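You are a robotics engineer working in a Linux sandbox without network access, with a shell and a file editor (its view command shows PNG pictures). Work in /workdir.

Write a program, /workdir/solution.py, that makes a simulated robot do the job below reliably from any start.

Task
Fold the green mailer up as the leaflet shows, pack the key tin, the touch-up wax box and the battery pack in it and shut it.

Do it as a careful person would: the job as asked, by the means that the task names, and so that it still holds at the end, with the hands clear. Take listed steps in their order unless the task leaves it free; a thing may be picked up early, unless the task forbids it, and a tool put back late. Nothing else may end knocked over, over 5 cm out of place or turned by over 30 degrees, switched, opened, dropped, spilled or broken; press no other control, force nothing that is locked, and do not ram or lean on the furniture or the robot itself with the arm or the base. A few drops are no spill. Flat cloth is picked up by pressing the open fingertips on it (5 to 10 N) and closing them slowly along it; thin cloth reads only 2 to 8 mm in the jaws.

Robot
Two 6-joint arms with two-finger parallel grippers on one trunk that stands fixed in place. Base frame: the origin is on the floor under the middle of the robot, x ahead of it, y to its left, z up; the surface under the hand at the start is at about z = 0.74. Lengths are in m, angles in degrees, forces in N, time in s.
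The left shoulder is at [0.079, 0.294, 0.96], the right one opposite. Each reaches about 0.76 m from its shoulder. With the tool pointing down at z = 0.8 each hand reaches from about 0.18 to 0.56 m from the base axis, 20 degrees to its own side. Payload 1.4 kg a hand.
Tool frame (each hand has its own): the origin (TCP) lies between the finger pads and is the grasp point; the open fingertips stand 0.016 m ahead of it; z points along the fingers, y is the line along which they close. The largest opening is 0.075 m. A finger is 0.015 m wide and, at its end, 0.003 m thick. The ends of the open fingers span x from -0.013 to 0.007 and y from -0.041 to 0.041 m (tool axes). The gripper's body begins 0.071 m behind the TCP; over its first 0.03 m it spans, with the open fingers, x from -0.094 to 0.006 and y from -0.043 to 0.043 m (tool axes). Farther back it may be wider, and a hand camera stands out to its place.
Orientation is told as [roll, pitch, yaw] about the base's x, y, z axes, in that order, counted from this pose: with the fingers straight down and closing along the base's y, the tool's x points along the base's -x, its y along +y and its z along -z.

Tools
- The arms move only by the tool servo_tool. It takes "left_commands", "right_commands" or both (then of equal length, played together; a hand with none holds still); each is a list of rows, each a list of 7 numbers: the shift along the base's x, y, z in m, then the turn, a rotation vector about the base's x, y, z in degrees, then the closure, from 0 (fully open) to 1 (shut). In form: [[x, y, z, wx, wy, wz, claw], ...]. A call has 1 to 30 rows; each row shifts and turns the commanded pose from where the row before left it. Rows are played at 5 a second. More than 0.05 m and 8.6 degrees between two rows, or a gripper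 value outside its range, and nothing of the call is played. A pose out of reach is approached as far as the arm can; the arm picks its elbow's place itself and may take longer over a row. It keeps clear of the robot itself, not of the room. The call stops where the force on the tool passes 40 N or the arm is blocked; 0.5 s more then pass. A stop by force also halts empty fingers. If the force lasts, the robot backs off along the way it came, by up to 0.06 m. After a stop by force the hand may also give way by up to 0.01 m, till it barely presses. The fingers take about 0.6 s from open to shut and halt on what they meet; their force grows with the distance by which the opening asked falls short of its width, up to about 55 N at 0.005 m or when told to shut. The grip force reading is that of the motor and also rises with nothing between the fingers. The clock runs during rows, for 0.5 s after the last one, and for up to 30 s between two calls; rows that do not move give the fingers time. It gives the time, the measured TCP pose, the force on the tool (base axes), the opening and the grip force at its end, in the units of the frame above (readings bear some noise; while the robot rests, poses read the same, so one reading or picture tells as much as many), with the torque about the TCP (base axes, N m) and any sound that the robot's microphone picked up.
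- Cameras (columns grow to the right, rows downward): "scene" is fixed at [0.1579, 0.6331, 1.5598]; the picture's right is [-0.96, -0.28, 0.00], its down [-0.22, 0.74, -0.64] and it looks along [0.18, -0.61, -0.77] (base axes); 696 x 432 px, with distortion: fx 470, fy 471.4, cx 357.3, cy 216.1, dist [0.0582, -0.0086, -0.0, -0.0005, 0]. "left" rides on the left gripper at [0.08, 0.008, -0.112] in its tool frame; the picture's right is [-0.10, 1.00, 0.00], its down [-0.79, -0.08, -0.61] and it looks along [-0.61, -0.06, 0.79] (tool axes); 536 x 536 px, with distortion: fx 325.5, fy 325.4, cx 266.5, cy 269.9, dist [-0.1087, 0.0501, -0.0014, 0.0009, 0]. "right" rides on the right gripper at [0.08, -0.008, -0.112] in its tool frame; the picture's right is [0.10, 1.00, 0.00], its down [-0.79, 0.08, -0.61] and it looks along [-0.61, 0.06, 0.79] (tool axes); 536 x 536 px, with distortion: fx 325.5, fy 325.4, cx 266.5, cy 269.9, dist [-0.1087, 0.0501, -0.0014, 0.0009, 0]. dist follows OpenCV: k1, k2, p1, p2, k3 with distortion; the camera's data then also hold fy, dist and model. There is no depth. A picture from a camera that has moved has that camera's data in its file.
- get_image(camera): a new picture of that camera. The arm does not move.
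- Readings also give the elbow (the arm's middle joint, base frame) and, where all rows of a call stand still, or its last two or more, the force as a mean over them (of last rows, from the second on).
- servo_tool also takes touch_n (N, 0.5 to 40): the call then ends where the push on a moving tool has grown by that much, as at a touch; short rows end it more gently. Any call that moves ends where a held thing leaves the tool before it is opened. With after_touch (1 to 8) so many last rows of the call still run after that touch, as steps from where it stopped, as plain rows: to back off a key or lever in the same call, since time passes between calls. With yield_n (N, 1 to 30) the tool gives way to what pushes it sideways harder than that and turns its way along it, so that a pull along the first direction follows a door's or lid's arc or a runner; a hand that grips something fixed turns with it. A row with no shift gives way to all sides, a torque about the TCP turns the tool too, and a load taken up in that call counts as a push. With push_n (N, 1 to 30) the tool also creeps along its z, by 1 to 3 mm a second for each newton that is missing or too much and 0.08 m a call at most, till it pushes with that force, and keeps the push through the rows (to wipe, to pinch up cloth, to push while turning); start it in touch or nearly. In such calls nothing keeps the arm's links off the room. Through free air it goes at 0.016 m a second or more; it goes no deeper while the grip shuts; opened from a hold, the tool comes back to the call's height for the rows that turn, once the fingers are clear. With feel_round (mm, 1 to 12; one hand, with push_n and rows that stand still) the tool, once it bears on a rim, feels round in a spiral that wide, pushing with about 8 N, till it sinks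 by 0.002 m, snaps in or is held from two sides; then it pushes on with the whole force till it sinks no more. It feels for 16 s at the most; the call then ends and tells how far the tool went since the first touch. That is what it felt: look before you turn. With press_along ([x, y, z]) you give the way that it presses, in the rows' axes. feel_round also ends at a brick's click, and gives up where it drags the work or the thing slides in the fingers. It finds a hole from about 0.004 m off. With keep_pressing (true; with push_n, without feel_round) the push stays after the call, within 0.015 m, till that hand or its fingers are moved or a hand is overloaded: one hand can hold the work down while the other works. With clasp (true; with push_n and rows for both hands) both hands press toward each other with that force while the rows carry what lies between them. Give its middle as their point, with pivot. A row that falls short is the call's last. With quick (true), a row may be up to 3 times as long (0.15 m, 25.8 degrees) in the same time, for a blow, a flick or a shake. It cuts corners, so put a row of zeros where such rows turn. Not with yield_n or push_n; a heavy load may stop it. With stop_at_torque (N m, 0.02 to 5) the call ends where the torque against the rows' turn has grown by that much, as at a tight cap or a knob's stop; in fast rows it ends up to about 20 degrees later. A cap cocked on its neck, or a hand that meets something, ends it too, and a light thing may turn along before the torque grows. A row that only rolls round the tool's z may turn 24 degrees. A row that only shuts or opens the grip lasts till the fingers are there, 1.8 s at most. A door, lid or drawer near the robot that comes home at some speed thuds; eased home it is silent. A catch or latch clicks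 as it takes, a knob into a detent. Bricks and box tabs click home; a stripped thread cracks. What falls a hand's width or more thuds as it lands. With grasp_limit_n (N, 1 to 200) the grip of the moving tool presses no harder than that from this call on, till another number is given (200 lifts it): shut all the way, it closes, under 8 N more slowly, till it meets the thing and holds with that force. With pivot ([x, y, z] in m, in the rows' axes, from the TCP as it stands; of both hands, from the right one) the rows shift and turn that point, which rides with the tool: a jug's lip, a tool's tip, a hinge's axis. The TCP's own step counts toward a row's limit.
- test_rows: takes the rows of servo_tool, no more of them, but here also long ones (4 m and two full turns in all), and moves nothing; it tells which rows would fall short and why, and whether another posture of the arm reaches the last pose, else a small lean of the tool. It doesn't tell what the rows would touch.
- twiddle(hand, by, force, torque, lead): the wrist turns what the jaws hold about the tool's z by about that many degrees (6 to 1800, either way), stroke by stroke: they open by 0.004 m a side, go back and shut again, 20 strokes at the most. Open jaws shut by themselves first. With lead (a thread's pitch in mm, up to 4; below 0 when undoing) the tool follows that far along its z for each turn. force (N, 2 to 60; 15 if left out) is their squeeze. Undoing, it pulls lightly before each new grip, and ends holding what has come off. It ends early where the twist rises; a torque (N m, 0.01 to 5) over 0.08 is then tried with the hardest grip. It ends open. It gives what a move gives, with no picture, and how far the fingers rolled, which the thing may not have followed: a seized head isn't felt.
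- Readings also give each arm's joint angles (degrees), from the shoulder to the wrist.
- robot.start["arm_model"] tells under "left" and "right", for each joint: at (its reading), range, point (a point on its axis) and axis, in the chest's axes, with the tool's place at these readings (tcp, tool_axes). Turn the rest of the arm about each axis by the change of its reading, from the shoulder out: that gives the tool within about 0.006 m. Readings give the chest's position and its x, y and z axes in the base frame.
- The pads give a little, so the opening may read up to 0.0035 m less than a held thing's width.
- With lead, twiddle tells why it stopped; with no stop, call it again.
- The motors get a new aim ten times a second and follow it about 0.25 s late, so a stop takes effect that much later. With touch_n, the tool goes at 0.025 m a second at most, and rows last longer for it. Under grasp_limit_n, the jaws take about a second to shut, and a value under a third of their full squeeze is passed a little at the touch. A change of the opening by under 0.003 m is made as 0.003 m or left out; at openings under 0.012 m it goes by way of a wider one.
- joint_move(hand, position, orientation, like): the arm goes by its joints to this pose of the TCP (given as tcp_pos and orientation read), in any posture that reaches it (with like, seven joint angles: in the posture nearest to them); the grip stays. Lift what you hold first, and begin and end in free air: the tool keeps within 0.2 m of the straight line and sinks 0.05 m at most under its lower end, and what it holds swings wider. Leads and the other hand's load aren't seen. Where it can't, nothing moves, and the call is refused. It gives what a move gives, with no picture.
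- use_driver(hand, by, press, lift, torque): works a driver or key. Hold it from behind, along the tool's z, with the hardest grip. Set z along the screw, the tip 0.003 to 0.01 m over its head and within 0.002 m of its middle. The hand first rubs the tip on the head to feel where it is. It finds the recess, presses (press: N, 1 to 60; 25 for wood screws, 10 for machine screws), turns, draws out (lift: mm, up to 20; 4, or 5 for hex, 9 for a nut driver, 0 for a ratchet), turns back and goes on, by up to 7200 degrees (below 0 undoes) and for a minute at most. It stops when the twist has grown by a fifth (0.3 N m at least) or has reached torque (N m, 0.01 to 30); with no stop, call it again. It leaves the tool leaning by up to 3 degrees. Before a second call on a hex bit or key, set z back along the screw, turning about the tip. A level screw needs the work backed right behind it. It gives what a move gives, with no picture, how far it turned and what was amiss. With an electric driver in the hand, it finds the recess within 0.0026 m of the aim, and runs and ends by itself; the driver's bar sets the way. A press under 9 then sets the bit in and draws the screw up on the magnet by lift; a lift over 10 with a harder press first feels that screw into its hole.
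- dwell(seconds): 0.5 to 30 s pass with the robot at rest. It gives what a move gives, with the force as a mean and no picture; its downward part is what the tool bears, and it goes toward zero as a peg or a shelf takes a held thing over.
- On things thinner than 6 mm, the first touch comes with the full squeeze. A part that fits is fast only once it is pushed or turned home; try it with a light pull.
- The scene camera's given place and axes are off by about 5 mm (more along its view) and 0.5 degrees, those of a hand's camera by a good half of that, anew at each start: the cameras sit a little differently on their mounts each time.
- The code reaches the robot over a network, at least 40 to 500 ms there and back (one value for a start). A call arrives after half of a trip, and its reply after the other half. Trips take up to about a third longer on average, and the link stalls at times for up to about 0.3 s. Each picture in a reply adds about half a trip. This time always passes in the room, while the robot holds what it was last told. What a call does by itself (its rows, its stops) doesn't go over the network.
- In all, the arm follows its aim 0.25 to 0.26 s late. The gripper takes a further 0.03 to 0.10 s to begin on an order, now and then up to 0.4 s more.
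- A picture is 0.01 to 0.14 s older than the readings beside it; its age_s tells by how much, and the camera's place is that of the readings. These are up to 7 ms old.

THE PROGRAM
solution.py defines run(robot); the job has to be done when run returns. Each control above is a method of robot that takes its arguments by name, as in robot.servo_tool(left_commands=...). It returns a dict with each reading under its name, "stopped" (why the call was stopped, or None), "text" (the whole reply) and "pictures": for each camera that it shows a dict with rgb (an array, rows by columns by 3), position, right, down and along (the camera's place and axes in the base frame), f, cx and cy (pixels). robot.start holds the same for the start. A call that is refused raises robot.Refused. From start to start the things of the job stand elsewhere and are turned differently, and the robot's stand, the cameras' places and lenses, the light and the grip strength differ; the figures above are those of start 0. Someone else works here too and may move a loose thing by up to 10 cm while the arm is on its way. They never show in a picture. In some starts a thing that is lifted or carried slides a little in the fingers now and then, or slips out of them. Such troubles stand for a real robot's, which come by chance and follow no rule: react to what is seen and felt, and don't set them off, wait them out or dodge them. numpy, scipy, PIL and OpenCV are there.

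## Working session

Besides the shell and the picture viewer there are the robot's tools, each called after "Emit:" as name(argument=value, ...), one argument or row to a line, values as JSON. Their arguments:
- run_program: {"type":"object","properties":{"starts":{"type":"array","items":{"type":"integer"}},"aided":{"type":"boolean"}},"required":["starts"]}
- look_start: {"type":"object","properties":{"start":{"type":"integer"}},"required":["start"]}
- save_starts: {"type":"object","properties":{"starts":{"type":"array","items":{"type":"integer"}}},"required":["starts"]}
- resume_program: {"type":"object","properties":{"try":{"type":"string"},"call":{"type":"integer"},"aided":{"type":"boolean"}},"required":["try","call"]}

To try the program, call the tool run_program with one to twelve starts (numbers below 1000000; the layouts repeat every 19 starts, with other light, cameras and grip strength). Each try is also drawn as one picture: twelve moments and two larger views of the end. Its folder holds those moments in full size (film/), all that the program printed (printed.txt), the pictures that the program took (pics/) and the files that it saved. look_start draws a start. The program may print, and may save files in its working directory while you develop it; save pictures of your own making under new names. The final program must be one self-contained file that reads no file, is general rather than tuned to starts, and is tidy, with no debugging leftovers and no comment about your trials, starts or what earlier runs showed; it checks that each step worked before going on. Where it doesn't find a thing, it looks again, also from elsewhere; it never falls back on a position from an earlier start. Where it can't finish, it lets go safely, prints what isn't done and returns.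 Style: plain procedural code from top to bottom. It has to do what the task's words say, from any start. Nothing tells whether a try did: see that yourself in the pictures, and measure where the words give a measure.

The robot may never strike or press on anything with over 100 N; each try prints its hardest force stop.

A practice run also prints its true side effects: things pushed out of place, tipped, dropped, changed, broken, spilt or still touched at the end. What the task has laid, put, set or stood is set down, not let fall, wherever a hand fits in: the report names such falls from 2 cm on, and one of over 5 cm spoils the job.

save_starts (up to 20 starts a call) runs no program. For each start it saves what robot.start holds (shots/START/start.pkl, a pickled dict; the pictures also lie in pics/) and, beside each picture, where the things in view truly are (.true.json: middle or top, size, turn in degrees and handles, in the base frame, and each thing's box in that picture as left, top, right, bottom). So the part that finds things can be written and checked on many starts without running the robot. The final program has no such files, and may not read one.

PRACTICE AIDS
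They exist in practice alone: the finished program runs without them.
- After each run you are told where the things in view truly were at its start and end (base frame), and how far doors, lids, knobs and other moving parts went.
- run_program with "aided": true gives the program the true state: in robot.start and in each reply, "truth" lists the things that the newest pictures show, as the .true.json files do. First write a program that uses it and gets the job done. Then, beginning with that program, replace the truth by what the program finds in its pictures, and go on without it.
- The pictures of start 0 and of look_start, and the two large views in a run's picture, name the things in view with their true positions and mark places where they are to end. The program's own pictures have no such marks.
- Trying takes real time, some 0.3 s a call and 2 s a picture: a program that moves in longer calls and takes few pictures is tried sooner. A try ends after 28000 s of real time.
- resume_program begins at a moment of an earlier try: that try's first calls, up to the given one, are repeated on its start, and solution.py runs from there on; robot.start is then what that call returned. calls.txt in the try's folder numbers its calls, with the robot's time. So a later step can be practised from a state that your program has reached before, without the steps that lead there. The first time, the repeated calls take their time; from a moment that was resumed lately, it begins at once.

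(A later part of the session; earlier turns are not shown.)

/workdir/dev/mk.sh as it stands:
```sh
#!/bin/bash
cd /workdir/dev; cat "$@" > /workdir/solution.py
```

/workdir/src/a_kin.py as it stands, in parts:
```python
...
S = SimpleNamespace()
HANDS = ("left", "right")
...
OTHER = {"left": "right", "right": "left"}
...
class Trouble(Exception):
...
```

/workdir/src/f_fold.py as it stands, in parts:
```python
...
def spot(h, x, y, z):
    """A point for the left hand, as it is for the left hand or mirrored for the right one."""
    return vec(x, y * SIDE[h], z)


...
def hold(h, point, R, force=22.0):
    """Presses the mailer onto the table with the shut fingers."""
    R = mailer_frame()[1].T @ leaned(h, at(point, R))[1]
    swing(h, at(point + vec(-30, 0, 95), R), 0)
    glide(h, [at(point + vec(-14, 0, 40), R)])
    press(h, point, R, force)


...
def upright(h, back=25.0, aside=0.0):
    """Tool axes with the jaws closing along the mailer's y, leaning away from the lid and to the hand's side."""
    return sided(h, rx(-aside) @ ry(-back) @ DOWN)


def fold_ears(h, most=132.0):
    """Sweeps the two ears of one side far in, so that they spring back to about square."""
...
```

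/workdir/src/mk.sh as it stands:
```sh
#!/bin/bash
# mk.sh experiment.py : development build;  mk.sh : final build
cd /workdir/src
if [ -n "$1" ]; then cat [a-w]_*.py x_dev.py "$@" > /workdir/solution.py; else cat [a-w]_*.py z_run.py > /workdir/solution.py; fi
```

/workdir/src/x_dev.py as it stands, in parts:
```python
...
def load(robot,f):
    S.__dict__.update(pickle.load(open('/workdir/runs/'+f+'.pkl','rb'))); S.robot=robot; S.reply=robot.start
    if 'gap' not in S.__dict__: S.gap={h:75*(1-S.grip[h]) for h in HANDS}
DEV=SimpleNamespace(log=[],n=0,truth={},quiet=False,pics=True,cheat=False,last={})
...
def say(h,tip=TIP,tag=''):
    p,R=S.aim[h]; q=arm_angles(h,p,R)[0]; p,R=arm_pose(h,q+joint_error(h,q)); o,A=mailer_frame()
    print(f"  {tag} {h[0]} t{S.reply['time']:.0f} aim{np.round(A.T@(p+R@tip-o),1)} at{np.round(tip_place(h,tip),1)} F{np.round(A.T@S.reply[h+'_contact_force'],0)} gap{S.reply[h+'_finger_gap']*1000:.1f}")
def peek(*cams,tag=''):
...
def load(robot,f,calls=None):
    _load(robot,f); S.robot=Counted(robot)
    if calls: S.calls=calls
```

View /workdir/v/a.png

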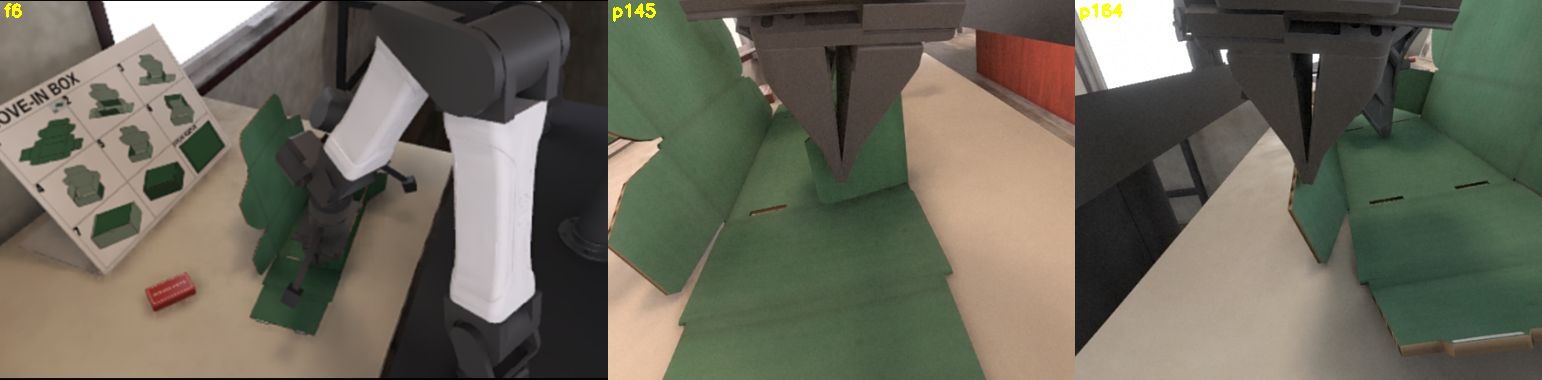

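```bash
cd /workdir/src; cat > e8.py <<'E'
_glide=glide
def run(robot):
    global glide
    load(robot,'043_start3/g',108); DEV.cheat=True; DEV.quiet=True
    def stepwise(h,poses,step=30.0,**o):
        for i,p in enumerate(poses):
            ok=_glide(h,[p],step,**o)
            if i%2==0 or not ok: say(h); peek(h)
            if not ok: print(S.reply['stopped']); raise Trouble('x')
        raise Trouble('x')
    for h in HANDS[:1]:
        hold(OTHER[h],spot(h,0,-40,0),upright(OTHER[h],27,10))
        glide=stepwise
        try: fold_ears(h)
        except Trouble: pass
E
./mk.sh e8.py
```

```text
(no output)
```

Emit:
resume_program(
  try="043_start3",
  call=108,
  aided=true,
)

```text
start 3: the program ran to its end; ended at 214 s after 24 calls; force stops 1, the hardest at 44 N; side effects: kit box is still touched; kit box left front ear is still touched; picture: runs/044_start3/film.png
truly, at the start (base frame, m): green mailer middle [0.325, -0.006, 0.741], turned -79.0 degrees; key tin middle [0.537, 0.262, 0.748], turned -125.0 degrees; green mailer inside top [0.329, -0.005, 0.743], turned -79.0 degrees; touch-up wax box middle [0.478, -0.2, 0.748], turned 99.0 degrees; battery pack middle [0.559, -0.153, 0.749], turned -157.0 degrees; green mailer left back ear middle [0.39, 0.13, 0.741], turned to 0.0 degrees (shut 90.0, open 0.0); green mailer left wall top middle [0.294, 0.156, 0.741], turned to 0.0 degrees (shut 90.0, open 0.0); green mailer left inner wall middle [0.287, 0.19, 0.741], turned to 0.0 degrees (shut 90.0, open 0.0); green mailer left outer wall middle [0.3, 0.122, 0.741], turned to -0.0 degrees (shut 90.0, open 0.0); green mailer left lid wing middle [0.481, 0.136, 0.741], turned to 0.0 degrees (shut 90.0, open 0.0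); green mailer left front ear middle [0.215, 0.096, 0.741], turned to -0.0 degrees (shut 90.0, open 0.0); green mailer back wall middle [0.414, 0.011, 0.741], turned to -0.0 degrees (shut 90.0, open 0.0); green mailer lid middle [0.501, 0.028, 0.741], turned to -0.0 degrees (shut 90.0, open 0.0); green mailer front wall middle [0.236, -0.023, 0.741], turned to 0.0 degrees (shut 90.0, open 0.0); green mailer tuck flap middle [0.585, 0.044, 0.741], turned to -0.0 degrees (shut 90.0, open 0.0); green mailer right back ear middle [0.435, -0.108, 0.741], turned to 0.0 degrees (shut 90.0, open 0.0)
truly, at the end (base frame, m): green mailer middle [0.368, 0.019, 0.741], turned -85.0 degrees; key tin middle [0.537, 0.262, 0.748], turned -125.0 degrees; touch-up wax box middle [0.478, -0.2, 0.748], turned 99.0 degrees; battery pack middle [0.559, -0.153, 0.749], turned -157.0 degrees; green mailer left front ear middle [0.324, 0.12, 0.771], turned to 66.7 degrees (shut 90.0, open 0.0); green mailer left outer wall middle [0.356, 0.148, 0.741], turned to 0.0 degrees (shut 90.0, open 0.0); green mailer left wall top middle [0.353, 0.183, 0.742], turned to 0.4 degrees (shut 90.0, open 0.0); green mailer front wall middle [0.31, 0.013, 0.773], turned to 90.5 degrees (shut 90.0, open 0.0); green mailer right outer wall middle [0.38, -0.111, 0.742], turned to 0.0 degrees (shut 90.0, open 0.0); green mailer left inner wall middle [0.35, 0.217, 0.742], turned to 0.1 degrees (shut 90.0, open 0.0); green mailer back wall middle [0.435, 0.025, 0.772], turned to 74.7 degrees (shut 90.0, open 0.0); green mailer right front ear middle [0.308, -0.105, 0.772], turned to -28.5 degrees (shut 90.0, open 0.0); green mailer left back ear middle [0.428, 0.145, 0.769], turned to -9.9 degrees (shut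 90.0, open 0.0); green mailer right back ear middle [0.45, -0.095, 0.769], turned to -9.9 degrees (shut 90.0, open 0.0); green mailer left lid wing middle [0.447, 0.137, 0.859], turned to 1.8 degrees (shut 90.0, open 0.0); green mailer right inner wall middle [0.386, -0.175, 0.759], turned to 32.7 degrees (shut 90.0, open 0.0)
truly, parts that move: green mailer left back ear turns from 90 (shut) to 0 (open) degrees: 0 at the start, -10 to 0 on the way, -9.9 at the end; green mailer left wall top turns from 90 (shut) to 0 (open) degrees: 0 at the start, 0 to 0.4 on the way, 0.4 at the end; green mailer left inner wall turns from 90 (shut) to 0 (open) degrees: 0 at the start, 0 to 0.1 on the way, 0.1 at the end; green mailer left outer wall turns from 90 (shut) to 0 (open) degrees: -0 at the start, -0 to 0.1 on the way, 0 at the end; green mailer left lid wing turns from 90 (shut) to 0 (open) degrees: 0 at the start, 0 to 1.9 on the way, 1.8 at the end; green mailer left front ear turns from 90 (shut) to 0 (open) degrees: -0 at the start, -58.6 to 68.8 on the way, 66.7 at the end; green mailer back wall turns from 90 (shut) to 0 (open) degrees: -0 at the start, -0 to 77.2 on the way, 74.7 at the end; green mailer lid turns from 90 (shut) to 0 (open) degrees: -0 at the start, -0 to 1.3 on the way, 1 at the end
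   r t195 aim[-34.8 -66.2 -17.5] at[ -7.2 -46.7   0.3] F[-3. -3. 27.] gap0.0
   l t200 aim[-119.   151.5   34.8] at[-118.1  153.5   35.4] F[-1. -1.  3.] gap0.0
  TRUE  back=75 front=80 Lfe=-28 Rbe=-10 Rfe=-28 Rinn=33 x=367 y=18 yaw=5
   l t202 aim[-92.4 131.8  34.7] at[-91.9 131.   34. ] F[-3.  1.  1.] gap0.0
  TRUE  Lfe=-19
   l t205 aim[-73.6 139.5  35.1] at[-74.6 139.8  34.1] F[-4. -0.  0.] gap0.0
  TRUE  Lfe=0
   l t207 aim[-53.3 138.6  35.5] at[-56.2 138.8  33.7] F[-5.  1.  0.] gap0.0
  TRUE  front=88 Lbe=-10 Lfe=18
   l t209 aim[-35.4 129.4  36. ] at[-40.8 132.5  33.9] F[-4.  2.  1.] gap0.0
  TRUE  front=90 Lfe=40
   l t211 aim[-23.5 113.6  36.2] at[-27.6 117.1  33. ] F[-5.  6.  4.] gap0.0
  TRUE  front=92 Lfe=68
 !! 213.6 stopped in row 1 (left hand): the force on the tool passed its limit a {}
   l t214 aim[-30.8 121.6  30.4] at[-30.8 121.6  30.4] F[0. 2. 2.] gap0.0
  TRUE  front=90 Lfe=67
stopped in row 1 (left hand): the force on the tool passed its limit at 44 N (the readings are from after the stop); the commanded pose is now the measured one
```

```bash
cd /workdir; ls; ls src; wc -l src/*.py; cat src/mk.sh
```

```text
dev
pics
runs
shots
solution.py
src
start0
v
a_kin.py
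b_model.py
c_vision.py
d_motion.py
dry.py
dry_hooks.py
e1.py
e2.py
e3.py
e4.py
e5.py
e6.py
e7.py
e8.py
e_find.py
f_fold.py
geo.py
mk.sh
t1.py
t2.py
t3.py
t4.py
t5.py
t6.py
t7.py
x_dev.py
  123 src/a_kin.py
  138 src/b_model.py
  238 src/c_vision.py
  154 src/d_motion.py
  121 src/dry.py
    8 src/dry_hooks.py
    7 src/e1.py
   10 src/e2.py
   20 src/e3.py
   10 src/e4.py
    9 src/e5.py
    8 src/e6.py
    4 src/e7.py
   15 src/e8.py
   99 src/e_find.py
  308 src/f_fold.py
   16 src/geo.py
   15 src/t1.py
    8 src/t2.py
   23 src/t3.py
   12 src/t4.py
   16 src/t5.py
   15 src/t6.py
   24 src/t7.py
   71 src/x_dev.py
 1472 total
#!/bin/bash
# mk.sh experiment.py : development build;  mk.sh : final build
cd /workdir/src
if [ -n "$1" ]; then cat [a-w]_*.py x_dev.py "$@" > /workdir/solution.py; else cat [a-w]_*.py z_run.py > /workdir/solution.py; fi
```

```bash
cd /workdir/src; cat a_kin.py b_model.py d_motion.py
```

```text
"""Folds the green mailer, packs the three things in it and shuts it.

Lengths are in mm and angles in degrees; metres appear only in the robot's calls.
The mailer's frame has its origin under the middle of its base, x toward the lid, y to the left.
"""
from types import SimpleNamespace

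import cv2
import numpy as np
from scipy import ndimage
from scipy.spatial.transform import Rotation

S = SimpleNamespace()

HANDS = ("left", "right")
SIDE = {"left": 1, "right": -1}
OTHER = {"left": "right", "right": "left"}
TABLE = 740.0
DOWN = np.diag([-1.0, 1.0, -1.0])
TIP = np.array([0.0, 0.0, 16.0])
OPENING = 75.0
RAD = np.pi / 180


class Trouble(Exception):
    pass


# ---------------------------------------------------------------- rotations and arms

def vec(*v):
    return np.array(v, float)


def unit(v):
    return np.asarray(v, float) / np.linalg.norm(v)


def turn(w):
    """Matrix of the rotation vector w."""
    return cv2.Rodrigues(np.asarray(w, float) * RAD)[0]


def turn_of(R):
    return Rotation.from_matrix(R).as_rotvec(degrees=True)


def rx(a):
    return turn([a, 0, 0])


def ry(a):
    return turn([0, a, 0])


def rz(a):
    return turn([0, 0, a])


JOINT_RANGE = np.array([[-148, 173], [-88, 118], [2, 175], [-88, 88], [2, 178], [-118, 118]], float)


def arm_chain(h, q):
    """TCP, tool axes, and a point and the direction of each joint's axis at the angles q."""
    s = SIDE[h]
    points = np.array([[60, 300, 919.1], [80, 300, 960], [80, 300, 1224], [20, 300, 1469],
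                       [-19.5, 300, 1543], [20, 264.7, 1543]]) * [1, s, 1]
    axes = np.array([[0, 0, -s], [0, 1, 0], [0, 1, 0], [0, 1, 0], [-s, 0, 0], [0, 1, 0]], float)
    R, t = np.eye(3), np.zeros(3)
    for j in range(6):
        points[j], axes[j] = t + R @ points[j], R @ axes[j]
        step = turn(axes[j] * q[j])
        R, t = step @ R, points[j] + step @ (t - points[j])
    return t + R @ [64, 133.7 * s, 1543], R @ [[1, 0, 0], [0, 0, -s], [0, s, 0]], points, axes


def arm_pose(h, q):
    return arm_chain(h, q)[:2]


def arm_angles(h, p, R):
    """Joint angles for a tool pose, and how far they are inside the arm's range."""
    mirror = np.diag([1.0, SIDE[h], 1.0])
    R = mirror @ R @ mirror
    wrist = mirror @ p - R @ [44, 0, 166.3] - [60, 300, 960]
    q1 = -np.arctan2(wrist[1], wrist[0]) / RAD
    R = rz(q1) @ R
    q5 = np.arccos(np.clip(-R[1, 2], -1, 1)) / RAD
    pitch = np.arctan2(R[0, 2], R[2, 2]) / RAD % 360
    roll = (ry(pitch) @ rx(-q5)).T @ R @ rx(-90)
    x = np.hypot(*wrist[:2]) - 20 - 74 * np.sin(pitch * RAD)
    z = wrist[2] - 74 * np.cos(pitch * RAD)
    upper, fore = 264.0, np.hypot(60, 245)
    bend = np.arccos(np.clip((x * x + z * z - upper ** 2 - fore ** 2) / (2 * upper * fore), -1, 1))
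    q2 = (np.arctan2(x, z) - np.arctan2(fore * np.sin(bend), upper + fore * np.cos(bend))) / RAD
    q3 = (bend + np.arctan2(60, 245)) / RAD
    q = vec(q1, q2, q3, pitch - q2 - q3, q5, np.arctan2(roll[0, 2], roll[0, 0]) / RAD)
    spare = min((q - JOINT_RANGE[:, 0]).min(), (JOINT_RANGE[:, 1] - q).min(), upper + fore - np.hypot(x, z) - 4)
    return q, spare


def block(x, y, z):
    return np.array([[a, b, c] for a in x for b in y for c in z], float)


def tube(a, b, radius):
    along = unit(b - a)
    u = unit(np.cross(along, [0.3, 0.5, 0.8]))
    ring = [np.cos(t) * u + np.sin(t) * np.cross(along, u) for t in np.arange(10) * np.pi / 5]
    return np.vstack([a + (b - a) * k + radius * np.array(ring) for k in np.linspace(0, 1, 6)])


def arm_parts(h, q, gap):
    """Convex point sets that cover the fingers, the gripper and the arm."""
    p, R, points, axes = arm_chain(h, q)
    parts = [np.vstack([block((back, 6), (s * gap / 2, s * (gap / 2 + thick)), (z,))
                        for z, back, thick in ((16, -6, 2), (-40, -50, 21), (-66, -94, 28))]) for s in (1, -1)]
    parts += [block((-94, 6), (-45, 45), (-101, -66)), tube(vec(-44, 0, -100), vec(-44, 0, -200), 33),
              block((-14, 40, 102), (-20, 20), (-136, -108))]
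    wrist = p - R @ [44, 0, 166.3]
    return [part @ R.T + p for part in parts] + [
        tube(wrist - 35 * SIDE[h] * axes[4], wrist + 90 * SIDE[h] * axes[4], 34), tube(wrist, points[3], 42),
        tube(points[3], points[2], 50), tube(points[2], points[1], 50)]


# ---------------------------------------------------------------- the mailer

HALF_CARD = 1.4


def cut_out():
    """Each panel as its parent, a point and the direction of its hinge, and its outline in the flat blank."""
    def mirrored(points):
        return [(x, -y) for x, y in points[::-1]]

    def whole(points):
        return points + mirrored(points)

    panels = {
        "base": (None, None, None, whole([(-59, 98.3), (59, 98.3)])),
        "front": ("base", (-59, 0), (0, 1), whole([(-121.8, 10), (-121.8, 95.1), (-59, 95.1)])),
        "back": ("base", (59, 0), (0, -1), whole([(59, 95.1), (119.5, 95.1), (122.1, 88)])),
        "lid": ("back", (122.1, 0), (0, -1), whole([(122.1, 87.2), (236.3, 87.2)])),
        "flap": ("lid", (236.3, 0), (0, -1),
                 whole([(236.3, 82.5), (273, 82.5), (283, 79.5), (290.2, 71.7), (293, 62)]))}
    ear = [(63, 95.1), (63, 147), (66, 150), (104, 150), (117.7, 124), (119.7, 95.1)]
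    wing = [(123.5, 87.2), (129, 105), (141, 120), (157, 132.3), (173, 141.1), (210, 141.1), (228.6, 87.2)]
    for h, s in SIDE.items():
        for name, parent, outline in (
                ("front ear", "front", [(-x, y) for x, y in ear[::-1]]),
                ("back ear", "back", ear),
                ("outer", "base", [(-59.5, 98.3), (-59.5, 161.4), (59.5, 161.4), (59.5, 98.3)]),
                ("top", h + " outer", [(-56, 161.4), (-55.6, 168.2), (55.6, 168.2), (56, 161.4)]),
                ("inner", h + " top", [(-55.6, 168.2), (-52.5, 229.6), (52.5, 229.6), (55.6, 168.2)]),
                ("wing", "lid", wing)):
            panels[h + " " + name] = (parent, (0, s * outline[0][1]), (s, 0), outline if s > 0 else mirrored(outline))
    return panels


PANELS = cut_out()
NAMES = list(PANELS)
OUTLINES = [np.array(PANELS[name][3], float) for name in NAMES]


def lineage(name):
    return [] if name is None else [name] + lineage(PANELS[name][0])


CARRIES = np.array([[a in lineage(b) for b in NAMES] for a in NAMES])


def inside(points, outline, margin=0.0):
    """Which points lie within a convex outline, by at least the margin."""
    sides = np.roll(outline, -1, 0) - outline
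    sides = sides / np.linalg.norm(sides, axis=1)[:, None]
    d = points[..., None, :] - outline
    return (d[..., 0] * sides[:, 1] - d[..., 1] * sides[:, 0] >= margin).all(-1)


def outline_marks():
    """Points along all outlines: place, outward direction, panel, and the hinge they lie on (0 on a cut edge)."""
    marks = []
    for i, outline in enumerate(OUTLINES):
        for a, b in zip(outline, np.roll(outline, -1, 0)):
            length = np.linalg.norm(b - a)
            count = int((length - 3) / 4)
            for k in range(count):
                t = (b - a) / length
                p, out = a + t * (1.5 + (length - 3) * (k + 0.5) / count), vec(-t[1], t[0])
                beyond = [j for j, other in enumerate(OUTLINES) if j != i and inside(p + out, other)]
                notch = p[0] < -120 and abs(p[1]) < 10
                tab = abs(p[1]) > 229 and 18 < abs(p[0]) < 42
                if not (notch or tab):
                    marks.append((*p, *out, i, max(i, beyond[0]) if beyond else 0))
    marks = np.array(marks)
    return marks[:, :2], marks[:, 2:4], marks[:, 4].astype(int), marks[:, 5].astype(int)


MARK_AT, MARK_OUT, MARK_PANEL, MARK_HINGE = outline_marks()

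# The estimate holds the mailer's place, its hinge angles and the errors of the arms and the cameras.
PLACE = np.arange(3)
ANGLE = {name: 2 + i for i, name in enumerate(NAMES) if i}
OFFSET = {"left": 19 + np.arange(6), "right": 25 + np.arange(6)}
SAG = {"left": 31 + np.arange(6), "right": 37 + np.arange(6)}
MOUNT = {"left": 43 + np.arange(6), "right": 49 + np.arange(6), "scene": 55 + np.arange(6)}
SAG_SPREAD = vec(0.25, 0.3, 0.35, 0.5, 0.4, 0.5)


def begin_estimate():
    spread = np.full(61, 0.15)
    spread[PLACE] = 20, 20, 5
    for h in HANDS:
        spread[OFFSET[h]] = 1, 0.8, 1, 2.5, 1.4, 2
        spread[SAG[h]] = SAG_SPREAD
        spread[MOUNT[h]] = 0.25, 0.25, 0.25, 2, 2, 2
    spread[MOUNT["scene"]] = 0.4, 0.4, 0.4, 4, 4, 6
    S.x, S.cov = np.zeros(61), np.diag(spread ** 2)
    S.seen_at = {h: np.zeros(6) for h in HANDS}


def angle(name):
    return S.x[ANGLE[name]]


def expect(name, value, spread):
    i = ANGLE[name]
    S.x[i] = value
    S.cov[i, :] = S.cov[:, i] = 0
    S.cov[i, i] = spread ** 2


def may_have_moved(shift, yaw):
    S.cov[PLACE, PLACE] += vec(shift, shift, yaw) ** 2


def mailer_frame(x=None):
    x = S.x if x is None else x
    return vec(x[0], x[1], TABLE), rz(x[2])


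def panel_frames(x):
    """Origin and axes of each panel's mid-plane in the base frame, for points given as in the flat blank."""
    origin, R = mailer_frame(x)
    frames = {"base": (origin + [0, 0, HALF_CARD], R)}
    for name in NAMES[1:]:
        parent, point, axis, _ = PANELS[name]
        t, R = frames[parent]
        fold, point = turn(vec(*axis, 0) * x[ANGLE[name]]), vec(*point, 0)
        frames[name] = t + R @ (point - fold @ point), R @ fold
    return frames


def on_panel(name, point, angles=None):
    """Where a point of a panel is in the mailer's frame, with some of the hinges set to other angles."""
    x = S.x.copy()
    x[PLACE] = 0
    for hinge, value in (angles or {}).items():
        x[ANGLE[hinge]] = value
    t, R = panel_frames(x)[name]
    return t + R @ np.asarray(point, float) - [0, 0, TABLE]


# ---------------------------------------------------------------- moving

STIFFNESS = vec(5200, 5200, 4000, 330, 300, 170)


def begin(robot):
    S.robot, S.reply = robot, robot.start
    S.aim = {h: read_pose(robot.start, h) for h in HANDS}
    S.gap = {h: OPENING for h in HANDS}
    begin_estimate()


def pad(sign, gap):
    """The end of one finger's pad, in the tool's frame."""
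    return vec(0, sign * gap / 2, 16)


def at(point, R, tip=TIP):
    """The TCP pose that puts a point of the tool at a point of the mailer's frame."""
    origin, axes = mailer_frame()
    return origin + axes @ (np.asarray(point, float) - R @ tip), axes @ R


def pushing(h, point, R, force, tip=TIP):
    """The pose to ask of the soft joints, so that the tool stands at the point and pushes with this force."""
    p, R = at(point, R, tip)
    q, spare = arm_angles(h, p, R)
    if spare < -3:
        raise Trouble("a place is out of the %s hand's reach" % h)
    _, _, points, axes = arm_chain(h, q)
    return arm_pose(h, q + np.cross(axes, p + R @ tip - points) @ mailer_frame()[1] @ force / STIFFNESS)


def true_pose(h):
    q = arm_angles(h, *read_pose(S.reply, h))[0]
    return arm_pose(h, q + joint_error(h, q))


def tip_place(h, tip=TIP):
    """Where a point of the tool is, in the mailer's frame."""
    p, R = true_pose(h)
    origin, axes = mailer_frame()
    return axes.T @ (p + R @ tip - origin)


def aim_for(h, pose):
    q = arm_angles(h, *pose)[0]
    q, spare = arm_angles(h, *arm_pose(h, q - joint_error(h, q)))
    if spare < 0.5 or arm_angles(h, *pose)[1] < -3:
        raise Trouble("a place is out of the %s hand's reach" % h)
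    return arm_pose(h, q)


def ease(h, pose, gap=OPENING):
    """How far a pose is from the end of the arm's range, and from the plate on the robot's chest."""
    q, spare = arm_angles(h, *pose)
    points = np.vstack(arm_parts(h, q, gap)[:5])
    plate = np.hypot(np.maximum(points[:, 0] - 165, 0), np.maximum(np.abs(points[:, 2] - 822) - 23, 0)).min()
    return min(spare, plate - 22)


def leaned(h, pose, tip=TIP):
    """The pose with the tool leaning about its tip, as far as the arm needs to reach there with ease."""
    p, R = pose
    point = p + R @ tip
    axis = unit(np.cross(point - [60, 300 * SIDE[h], 0], [0, 0, 1]))
    for lean in range(0, 70, 3):
        tilted = turn(axis * lean) @ R
        if arm_angles(h, point - tilted @ tip, tilted)[1] > 9:
            return point - tilted @ tip, tilted
    return pose


def line(h, poses, step=30.0, swivel=8.0):
    """Rows along straight lines through the poses. A pose may carry the jaws' gap as a third item."""
    rows, (p0, R0), gap0 = [], S.aim[h], S.gap[h]
    for pose in poses:
        (p1, R1), gap1 = aim_for(h, pose[:2]), pose[2] if len(pose) > 2 else gap0
        w = turn_of(R1 @ R0.T)
        count = int(max(np.linalg.norm(p1 - p0) / step, np.linalg.norm(w) / swivel)) + 1
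        rows += [(p0 + (p1 - p0) * k, turn(w * k) @ R0, gap0 + (gap1 - gap0) * k) for k in np.arange(1, count + 1) / count]
        p0, R0, gap0 = p1, R1, gap1
    return rows


def arc(h, pose, gap=None):
    """Rows along which all joints turn evenly to the pose."""
    q0, q1 = arm_angles(h, *S.aim[h])[0], arm_angles(h, *aim_for(h, pose))[0]
    fine = [arm_pose(h, q0 + (q1 - q0) * k / 8) for k in range(9)]
    count = int(8 * max(max(np.linalg.norm(a[0] - b[0]) / 40, np.linalg.norm(turn_of(a[1] @ b[1].T)) / 8)
                        for a, b in zip(fine, fine[1:]))) + 1
    return [(*arm_pose(h, q0 + (q1 - q0) * k / count), S.gap[h] if gap is None else gap) for k in range(1, count + 1)]


def play(paths, **options):
    """Plays rows for one hand or both. Tells whether all of them were played."""
    count = max(len(rows) for rows in paths.values())
    for first in range(0, count, 30):
        commands = {}
        for h, rows in paths.items():
            commands[h + "_commands"] = []
            for k in range(first, min(count, first + 30)):
                (p0, R0), (p1, R1, gap) = S.aim[h], rows[min(k, len(rows) - 1)]
                row = [*(p1 - p0) / 1000, *turn_of(R1 @ R0.T), np.clip(1 - gap / OPENING, 0, 1)]
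                commands[h + "_commands"].append([float(value) for value in row])
                S.aim[h], S.gap[h] = (p1, R1), gap
        S.reply = S.robot.servo_tool(**commands, **options)
        if S.reply["stopped"] or any("out of reach" in key for key in S.reply):
            for h in paths:
                S.aim[h] = read_pose(S.reply, h)
            return False
    return True


def glide(h, poses, step=30.0, **options):
    return play({h: line(h, poses, step)}, **options)


def swing(h, pose, gap=None):
    return play({h: arc(h, pose, gap)})


def follow(h, poses, steady=None, most=40.0):
    """Takes a hand through the poses against a load, by adding what it lags behind to each next aim.
    The steady hand keeps its place in the same way."""
    goals = {steady: true_pose(steady)} if steady else {}
    for goals[h] in poses:
        paths = {}
        for hand, (p, R, *gap) in goals.items():
            lag = S.aim[hand][0] - read_pose(S.reply, hand)[0]
            paths[hand] = line(hand, [(p + lag * min(1, most / (np.linalg.norm(lag) + 1e-6)), R, *gap)], 9)
        if not play(paths):
            return False
    return True


def set_gap(h, gap, **options):
    return play({h: [(*S.aim[h], gap)]}, **options)


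def sided(h, R):
    """A pose of the left hand, as it is for the left hand or mirrored for the right one."""
    mirror = np.diag([1.0, SIDE[h], 1.0])
    return mirror @ R @ mirror


def rest_pose(h):
    return vec(310, 370 * SIDE[h], 950), sided(h, rz(-20) @ DOWN)


def rest(*hands):
    play({h: arc(h, rest_pose(h)) for h in hands})
```

```bash
cd /workdir/src; cat f_fold.py
```

```text
# ---------------------------------------------------------------- folding

CARD = 2 * HALF_CARD
UP = vec(0, 0, 1)


def spot(h, x, y, z):
    """A point for the left hand, as it is for the left hand or mirrored for the right one."""
    return vec(x, y * SIDE[h], z)


def slide(h, points, R, tip=TIP, step=30.0, **options):
    return glide(h, [at(point, R, tip) for point in points], step, **options)


def hold(h, point, R, force=22.0):
    """Presses the mailer onto the table with the shut fingers."""
    R = mailer_frame()[1].T @ leaned(h, at(point, R))[1]
    swing(h, at(point + vec(-30, 0, 95), R), 0)
    glide(h, [at(point + vec(-14, 0, 40), R)])
    press(h, point, R, force)


def press(h, point, R, force):
    point = vec(*point[:2], CARD + 3)
    glide(h, [at(point + 9 * UP, R)] + [pushing(h, point, R, -UP * force * k) for k in (0, 0.15, 0.4, 0.7, 1)], 14)
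    say(h)
    if S.reply[h + "_contact_force"][2] < 8:
        raise Trouble("the %s hand found nothing to press on" % h)
    may_have_moved(3, 1)


def ease_off(h, *shifts):
    """Takes the push off the tool and moves it on by these shifts in the mailer's frame."""
    p, R = true_pose(h)
    glide(h, [(p, R)] + [(p + mailer_frame()[1] @ shift, R) for shift in shifts], 20)


def back_out(h, distance=90.0):
    p, R = true_pose(h)
    glide(h, [(p + 2 * UP, R), (p + 10 * UP - distance * R[:, 2], R)], 25)


def pry(h, edge, out, length, R, finger, top, preload=25.0, gap=46.0):
    """Presses one pad against the edge of a flat panel and carries the edge up by friction, which leaves the
    panel standing open a little."""
    tip = pad(finger, gap)
    swing(h, at(edge + 8 * out + 60 * UP, R, tip), gap)
    slide(h, [edge + 8 * out + 14 * UP], R, tip)
    may_have_moved(1.5, 0.5)
    look(h)
    slide(h, [edge + 5 * out + 5 * UP, edge + 5 * out - 4 * UP], R, tip, 5)
    say(h, tip)
    slide(h, [edge + out * (5 - (preload + 5) * k / 6) + UP * (k / 2 - 4) for k in range(1, 7)], R, tip)
    say(h, tip)
    path = [edge - out * preload + UP * z for z in np.arange(-0.3, 3.5, 0.7)]
    path += [edge + out * (length * (np.cos(a * RAD) - 1) - preload) + UP * length * np.sin(a * RAD)
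             for a in np.linspace(6, top, 13)]
    slide(h, path, R, tip)
    say(h, tip); peek(h)
    ease_off(h, 0.6 * length * out - 0.1 * length * UP, 0.6 * length * out + 30 * UP)
    may_have_moved(5, 2)


def side_poses(h):
    """Tool axes for the hand that pries the side wall on its side, and for the other hand, which holds the blank."""
    return sided(h, rx(-16) @ DOWN), sided(h, ry(-10) @ rx(40) @ DOWN)


def raise_handle(h):
    """Bends up the inner wall of one side."""
    R, holding = side_poses(h)
    hold(OTHER[h], spot(h, 0, 118, 0), holding, 15)
    pry(h, spot(h, 0, 229.6, 0), spot(h, 0, 1, 0), 65, R, SIDE[h], 65)
    expect(h + " inner", 0, 4)
    look(h, {h + " top": (-3, 50)})
    if angle(h + " top") + angle(h + " inner") < 15:
        raise Trouble("no handle")


def take_handle(h):
    """Stands the inner wall upright between the jaws and grips it."""
    R, outer = sided(h, rx(-25) @ DOWN), pad(SIDE[h], OPENING)
    end = on_panel(h + " inner", spot(h, 0, 229.6, 0))
    start = spot(h, 22, abs(end[1]) + 12, 0)
    swing(h, at(start + 80 * UP, R, outer), OPENING)
    slide(h, [start + 8 * UP], R, outer)
    glide(h, [(*at(spot(h, 22, y, z), R, pad(SIDE[h], gap)), gap) for y, z, gap in ((202, 9, 50), (178, 15, 10))], 8)
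    set_gap(h, 0, grasp_limit_n=200)
    expect(h + " top", 20, 12)
    expect(h + " inner", 45, 12)


def tilted(point, tilt, pivot=-122.0):
    """A point of the blank, when the blank is tilted up about a line across it."""
    return vec(pivot, 0, 0) + ry(-tilt) @ (point - vec(pivot, 0, 0))


def handle_pose(h, tilt, slope=65):
    """The hand's pose on the handle, for a tilt of the blank and a slope of the handle."""
    R = sided(h, rx(slope - 90) @ DOWN)
    return at(tilted(spot(h, 22, 166.5, 3) - 16 * R[:, 2], tilt), ry(-tilt) @ R)


def move_by_handle(h, goal, tilt):
    """Slides the mailer to the goal by the gripped wall and tilts its far end up on the way."""
    start, poses = S.x[PLACE].copy(), []
    for k in np.linspace(0.1, 1, 10):
        S.x[PLACE] = start + (goal - start) * k
        poses.append(handle_pose(h, tilt * k))
    glide(h, poses, 12)


def drop_handle(h, tilt):
    p, R = handle_pose(h, tilt, 45)
    glide(h, [(p, R), (p, R, 20), (p - 15 * R[:, 2], R, 40), (p - 80 * R[:, 2], R)], 12)
    expect(h + " top", 2, 2)
    expect(h + " inner", 33, 5)


def lid_axes(h, point, slope):
    """Tool axes with which the flat side of the shut fingers lies under the lid."""
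    spin = max(min(slope - 90, 0), -np.interp(point[2], (55, 115), (5, 65)))
    return sided(h, rz(5) @ rx(-np.interp(slope, (90, 122, 145), (75, 58, 34))) @ DOWN @ rz(spin))


def lid_pose(h, point, slope):
    return at(point, lid_axes(h, point, slope))


def polar(h, hinge, slope, radius, y):
    """A point at this slope and distance from a hinge across the blank."""
    return spot(h, hinge + radius * np.cos(slope * RAD), y, HALF_CARD + radius * np.sin(slope * RAD))


def across(h, back, aside):
    """Tool axes with the jaws closing along the mailer's x, leaning toward the robot and to the hand's side."""
    return sided(h, ry(-back) @ rx(-aside) @ rz(-90) @ DOWN)


def prop_lid(h, goal):
    """Brings the blank to the goal and leaves it tilted, with its lid on the other hand's fingers."""
    o = OTHER[h]
    take_handle(h)
    move_by_handle(h, goal, 32)
    say(h); peek(h)
    swing(o, lid_pose(o, spot(o, 150, 190, 100), 90), 0)
    glide(o, [lid_pose(o, spot(o, x, y, z), 28) for x, y, z in ((150, 175, 55), (150, 68, 55), (135, 68, 115), (128, 68, 140))], 15)
    say(o); peek('scene')
    drop_handle(h, 32)
    peek('scene')


def crease_front(h):
    """Holds the front wall down while the other hand lifts all the rest."""
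    o = OTHER[h]
    hold(h, spot(h, -92, 30, 0), across(h, 14, 12))
    peek(h, 'scene')
    glide(o, [lid_pose(o, polar(o, -59, a, 235, 68), a + 10) for a in range(36, 85, 6)], 15)
    say(o); peek('scene')
    glide(o, [lid_pose(o, polar(o, -59, a, 235, 68), a + 10) for a in range(78, 29, -6)], 20)
    back_out(h, 80)
    peek('scene')


def crease_moment(angle, rest=0.0):
    """What the crease of the front or back wall takes to be bent to an angle from where it rests, in N mm.
    Far over, the ears bear on the side walls and add to it."""
    return 10.5 * np.clip(angle - rest, 0, 20 + 0.38 * (angle - 20)) + np.interp(angle, (138, 150), (0, 250))


def press_base(h):
    """Presses the tilted base flat, which bends the back wall up over the other hand's fingers."""
    hold(h, spot(h, -16, 45, 0), across(h, 24, 20))
    may_have_moved(10, 3)
    expect("back", 52, 6)
    expect("front", 36, 4)
    expect("lid", 6, 4)
    expect(OTHER[h] + " wing", 10, 6)


def slope_of(h, hinge, tip=TIP):
    x, _, z = tip_place(h, tip)
    return np.arctan2(z - 7, x - hinge) / RAD


def sweep_lid(h, first, most, last):
    """Pushes the lid over the base from behind, and lets it come back."""
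    def pose(a, moment):
        radius = np.interp(a, (60, 105, 122, 138), (135, 120, 90, 54))
        point = polar(h, 59, a + np.interp(a, (118, 138), (3, -6)), radius, 60)
        way = ry(-a) @ vec(-np.interp(a, (110, 140), (0, 0.3)), 0, 1)
        return pushing(h, point, lid_axes(h, point, a), way * moment / radius)

    glide(h, [pose(a, crease_moment(a, first - 10)) for a in np.arange(most, first, -4)[::-1]], 14)
    say(h, tag=f'{slope_of(h, 59):.0f}'); peek('scene')
    for more in (250, 500):
        if most > 140 and slope_of(h, 59) < most - 2:
            glide(h, [pose(most, crease_moment(most) + more)], 4)
            say(h, tag=f'{slope_of(h, 59):.0f}'); peek('scene')
    glide(h, [pose(a, 0.6 * crease_moment(a, 0.62 * (most - 20))) for a in np.arange(last, most, 7)[::-1]], 20)


def press_handle(h):
    R = sided(h, rx(-25) @ DOWN)
    glide(h, [pushing(h, spot(h, 22, 166.5, 3) - 16 * R[:, 2], R, -UP * force) for force in (0, 8, 16, 24)], 12)


def fold_back(h, most):
    """Sweeps the lid far over the base with the other hand, so that the back wall springs back to upright."""
    o = OTHER[h]
    sweep_lid(o, angle("back"), 102, 42)
    expect("back", 51, 6)
    expect("lid", 2, 3)
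    back_out(h, 80)
    may_have_moved(3, 1)
    look(h)
    take_handle(h)
    press_handle(h)
    say(h); peek(h)
    sweep_lid(o, 51, most, 66)
    may_have_moved(3, 1)
    expect("lid", 4, 6)
    expect(o + " wing", 3, 4)
    look(h, {"back": (60, 110)})
    glide(o, [at(polar(o, 59, 62, 135, 200), lid_axes(o, 110 * UP, 90))], 18)
    drop_handle(h, 0)
    rest(*HANDS)
    may_have_moved(4, 2)
    look("scene")


def fold_front(h, most):
    """Sweeps the front wall far over the base, so that it springs back to upright."""
    o, start, R, tip = OTHER[h], angle("front"), across(h, 20, 33), pad(-SIDE[h], 30)

    def pose(a, moment, away=0.0):
        radius = np.interp(a, (70, 160), (53, 47))
        point = polar(h, -59, 180 - a, radius, 45) if a > 70 else polar(h, -59, 180 - a, 63, 48) + 10 * R[:, 2]
        normal = vec(np.sin(a * RAD), 0, np.cos(a * RAD))
        return pushing(h, point - normal * HALF_CARD - vec(away, 0, 0), R, normal * moment / radius, tip)

    hold(o, spot(o, 25, 55, 0), across(o, 16, 30), 25)
    p, axes = pose(start, 0, 14)
    swing(h, (p + 60 * UP, axes), 30)
    look(h)
    glide(h, [pose(start, 0, 14)] + [pose(a, crease_moment(a, start)) for a in np.linspace(start, most, 21)], 12)
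    expect("front", 85, 5)
    say(h, tip, f'{180 - slope_of(h, -59, tip):.0f}'); peek(h)
    p, axes = pose(72, 0, 6)
    glide(h, [pose(a, 0.6 * crease_moment(a, 90)) for a in np.linspace(most - 10, 80, 8)] + [(p, axes), (p + 60 * UP, axes)], 14)
    may_have_moved(6, 2)
    look(h, {"front": (40, 110)})
    back_out(o)


def upright(h, back=25.0, aside=0.0):
    """Tool axes with the jaws closing along the mailer's y, leaning away from the lid and to the hand's side."""
    return sided(h, rx(-aside) @ ry(-back) @ DOWN)


def fold_ears(h, most=132.0):
    """Sweeps the two ears of one side far in, so that they spring back to about square."""
    for wall, s, back, aside in (("front", -1, 10, 33), ("back", 1, 20, 51)):
        ear = "%s %s ear" % (h, wall)
        hinge = on_panel(wall, spot(h, s * 93, 95.1, 0))

        def pose(e, moment, radius=45.0, away=0.0):
            along = spot(h, -s * np.sin(e * RAD), np.cos(e * RAD), 0)
            behind = spot(h, s * np.cos(e * RAD), np.sin(e * RAD), 0)
            R = across(h, back, np.interp(e, (35, 110), (aside, 33)))
            return pushing(h, hinge + radius * along + (6 + away) * behind, R, -behind * moment / radius)

        start = min(angle(ear), 0)
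        p, axes = pose(start, 0, 75, 14)
        swing(h, (p + 50 * UP, axes), 0)
        glide(h, [(p, axes), pose(start, 0, 46, 12)]
              + [pose(e, 0.1 * crease_moment(e, start)) for e in np.linspace(start, most, 14)], 12)
        expect(ear, 75, 8)
        say(h); peek(h)
        p, axes = pose(62, 0, 44, 6)
        glide(h, [pose(e, 0) for e in np.linspace(most - 12, 72, 6)]
              + [(p, axes), (p + spot(h, -15, 20, 70), axes)], 14)
        may_have_moved(3, 1)
        look(h, {ear: (45, 105)})


def roll_side(h):
    """Raises a side wall, turns its inner half over the ears and pinches the two halves together."""
    o = OTHER[h]

    def pose(y, z, roll, gap, inward=0.0, up=0.0):
        return (*pushing(h, spot(h, 0, y, z), upright(h, 22, roll), spot(h, 0, -inward, up), pad(-SIDE[h], gap)), gap)

    hold(o, spot(o, 0, 42, 0), upright(o, 25, 14), 22)
    swing(h, pose(242, 70, 45, 0)[:2], 0)
    glide(h, [pose(240, 12, 45, 0), pose(190, 9, 45, 0)], 15)
    glide(h, [pose(*row) for row in ((178, 11, 45, 0, 1, 0), (170, 30, 45, 0, 1, 1), (157, 51, 42, 0, 1, 1), (143, 67, 40, 20, 1, 1),
                (112, 86, 40, 60, 0, 0), (85, 98, 40, 75), (61, 99, 39, 75))], 8)
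    say(h); peek(h); save('r1')
    for row in ((55, 84, 31, 62), (53, 66, 16, 55), (55, 50, 0, 49), (63, 35, 0, 40), (77, 24, 0, 25), (86, 20, 0, 15)):
        ok = glide(h, [pose(*row)], 4); say(h); peek(h)
        if not ok or S.reply[h+'_contact_force'][2]>18: return
    save('r3')
    set_gap(h, 0, grasp_limit_n=200)
    say(h); peek(h, o); save('r4')
```

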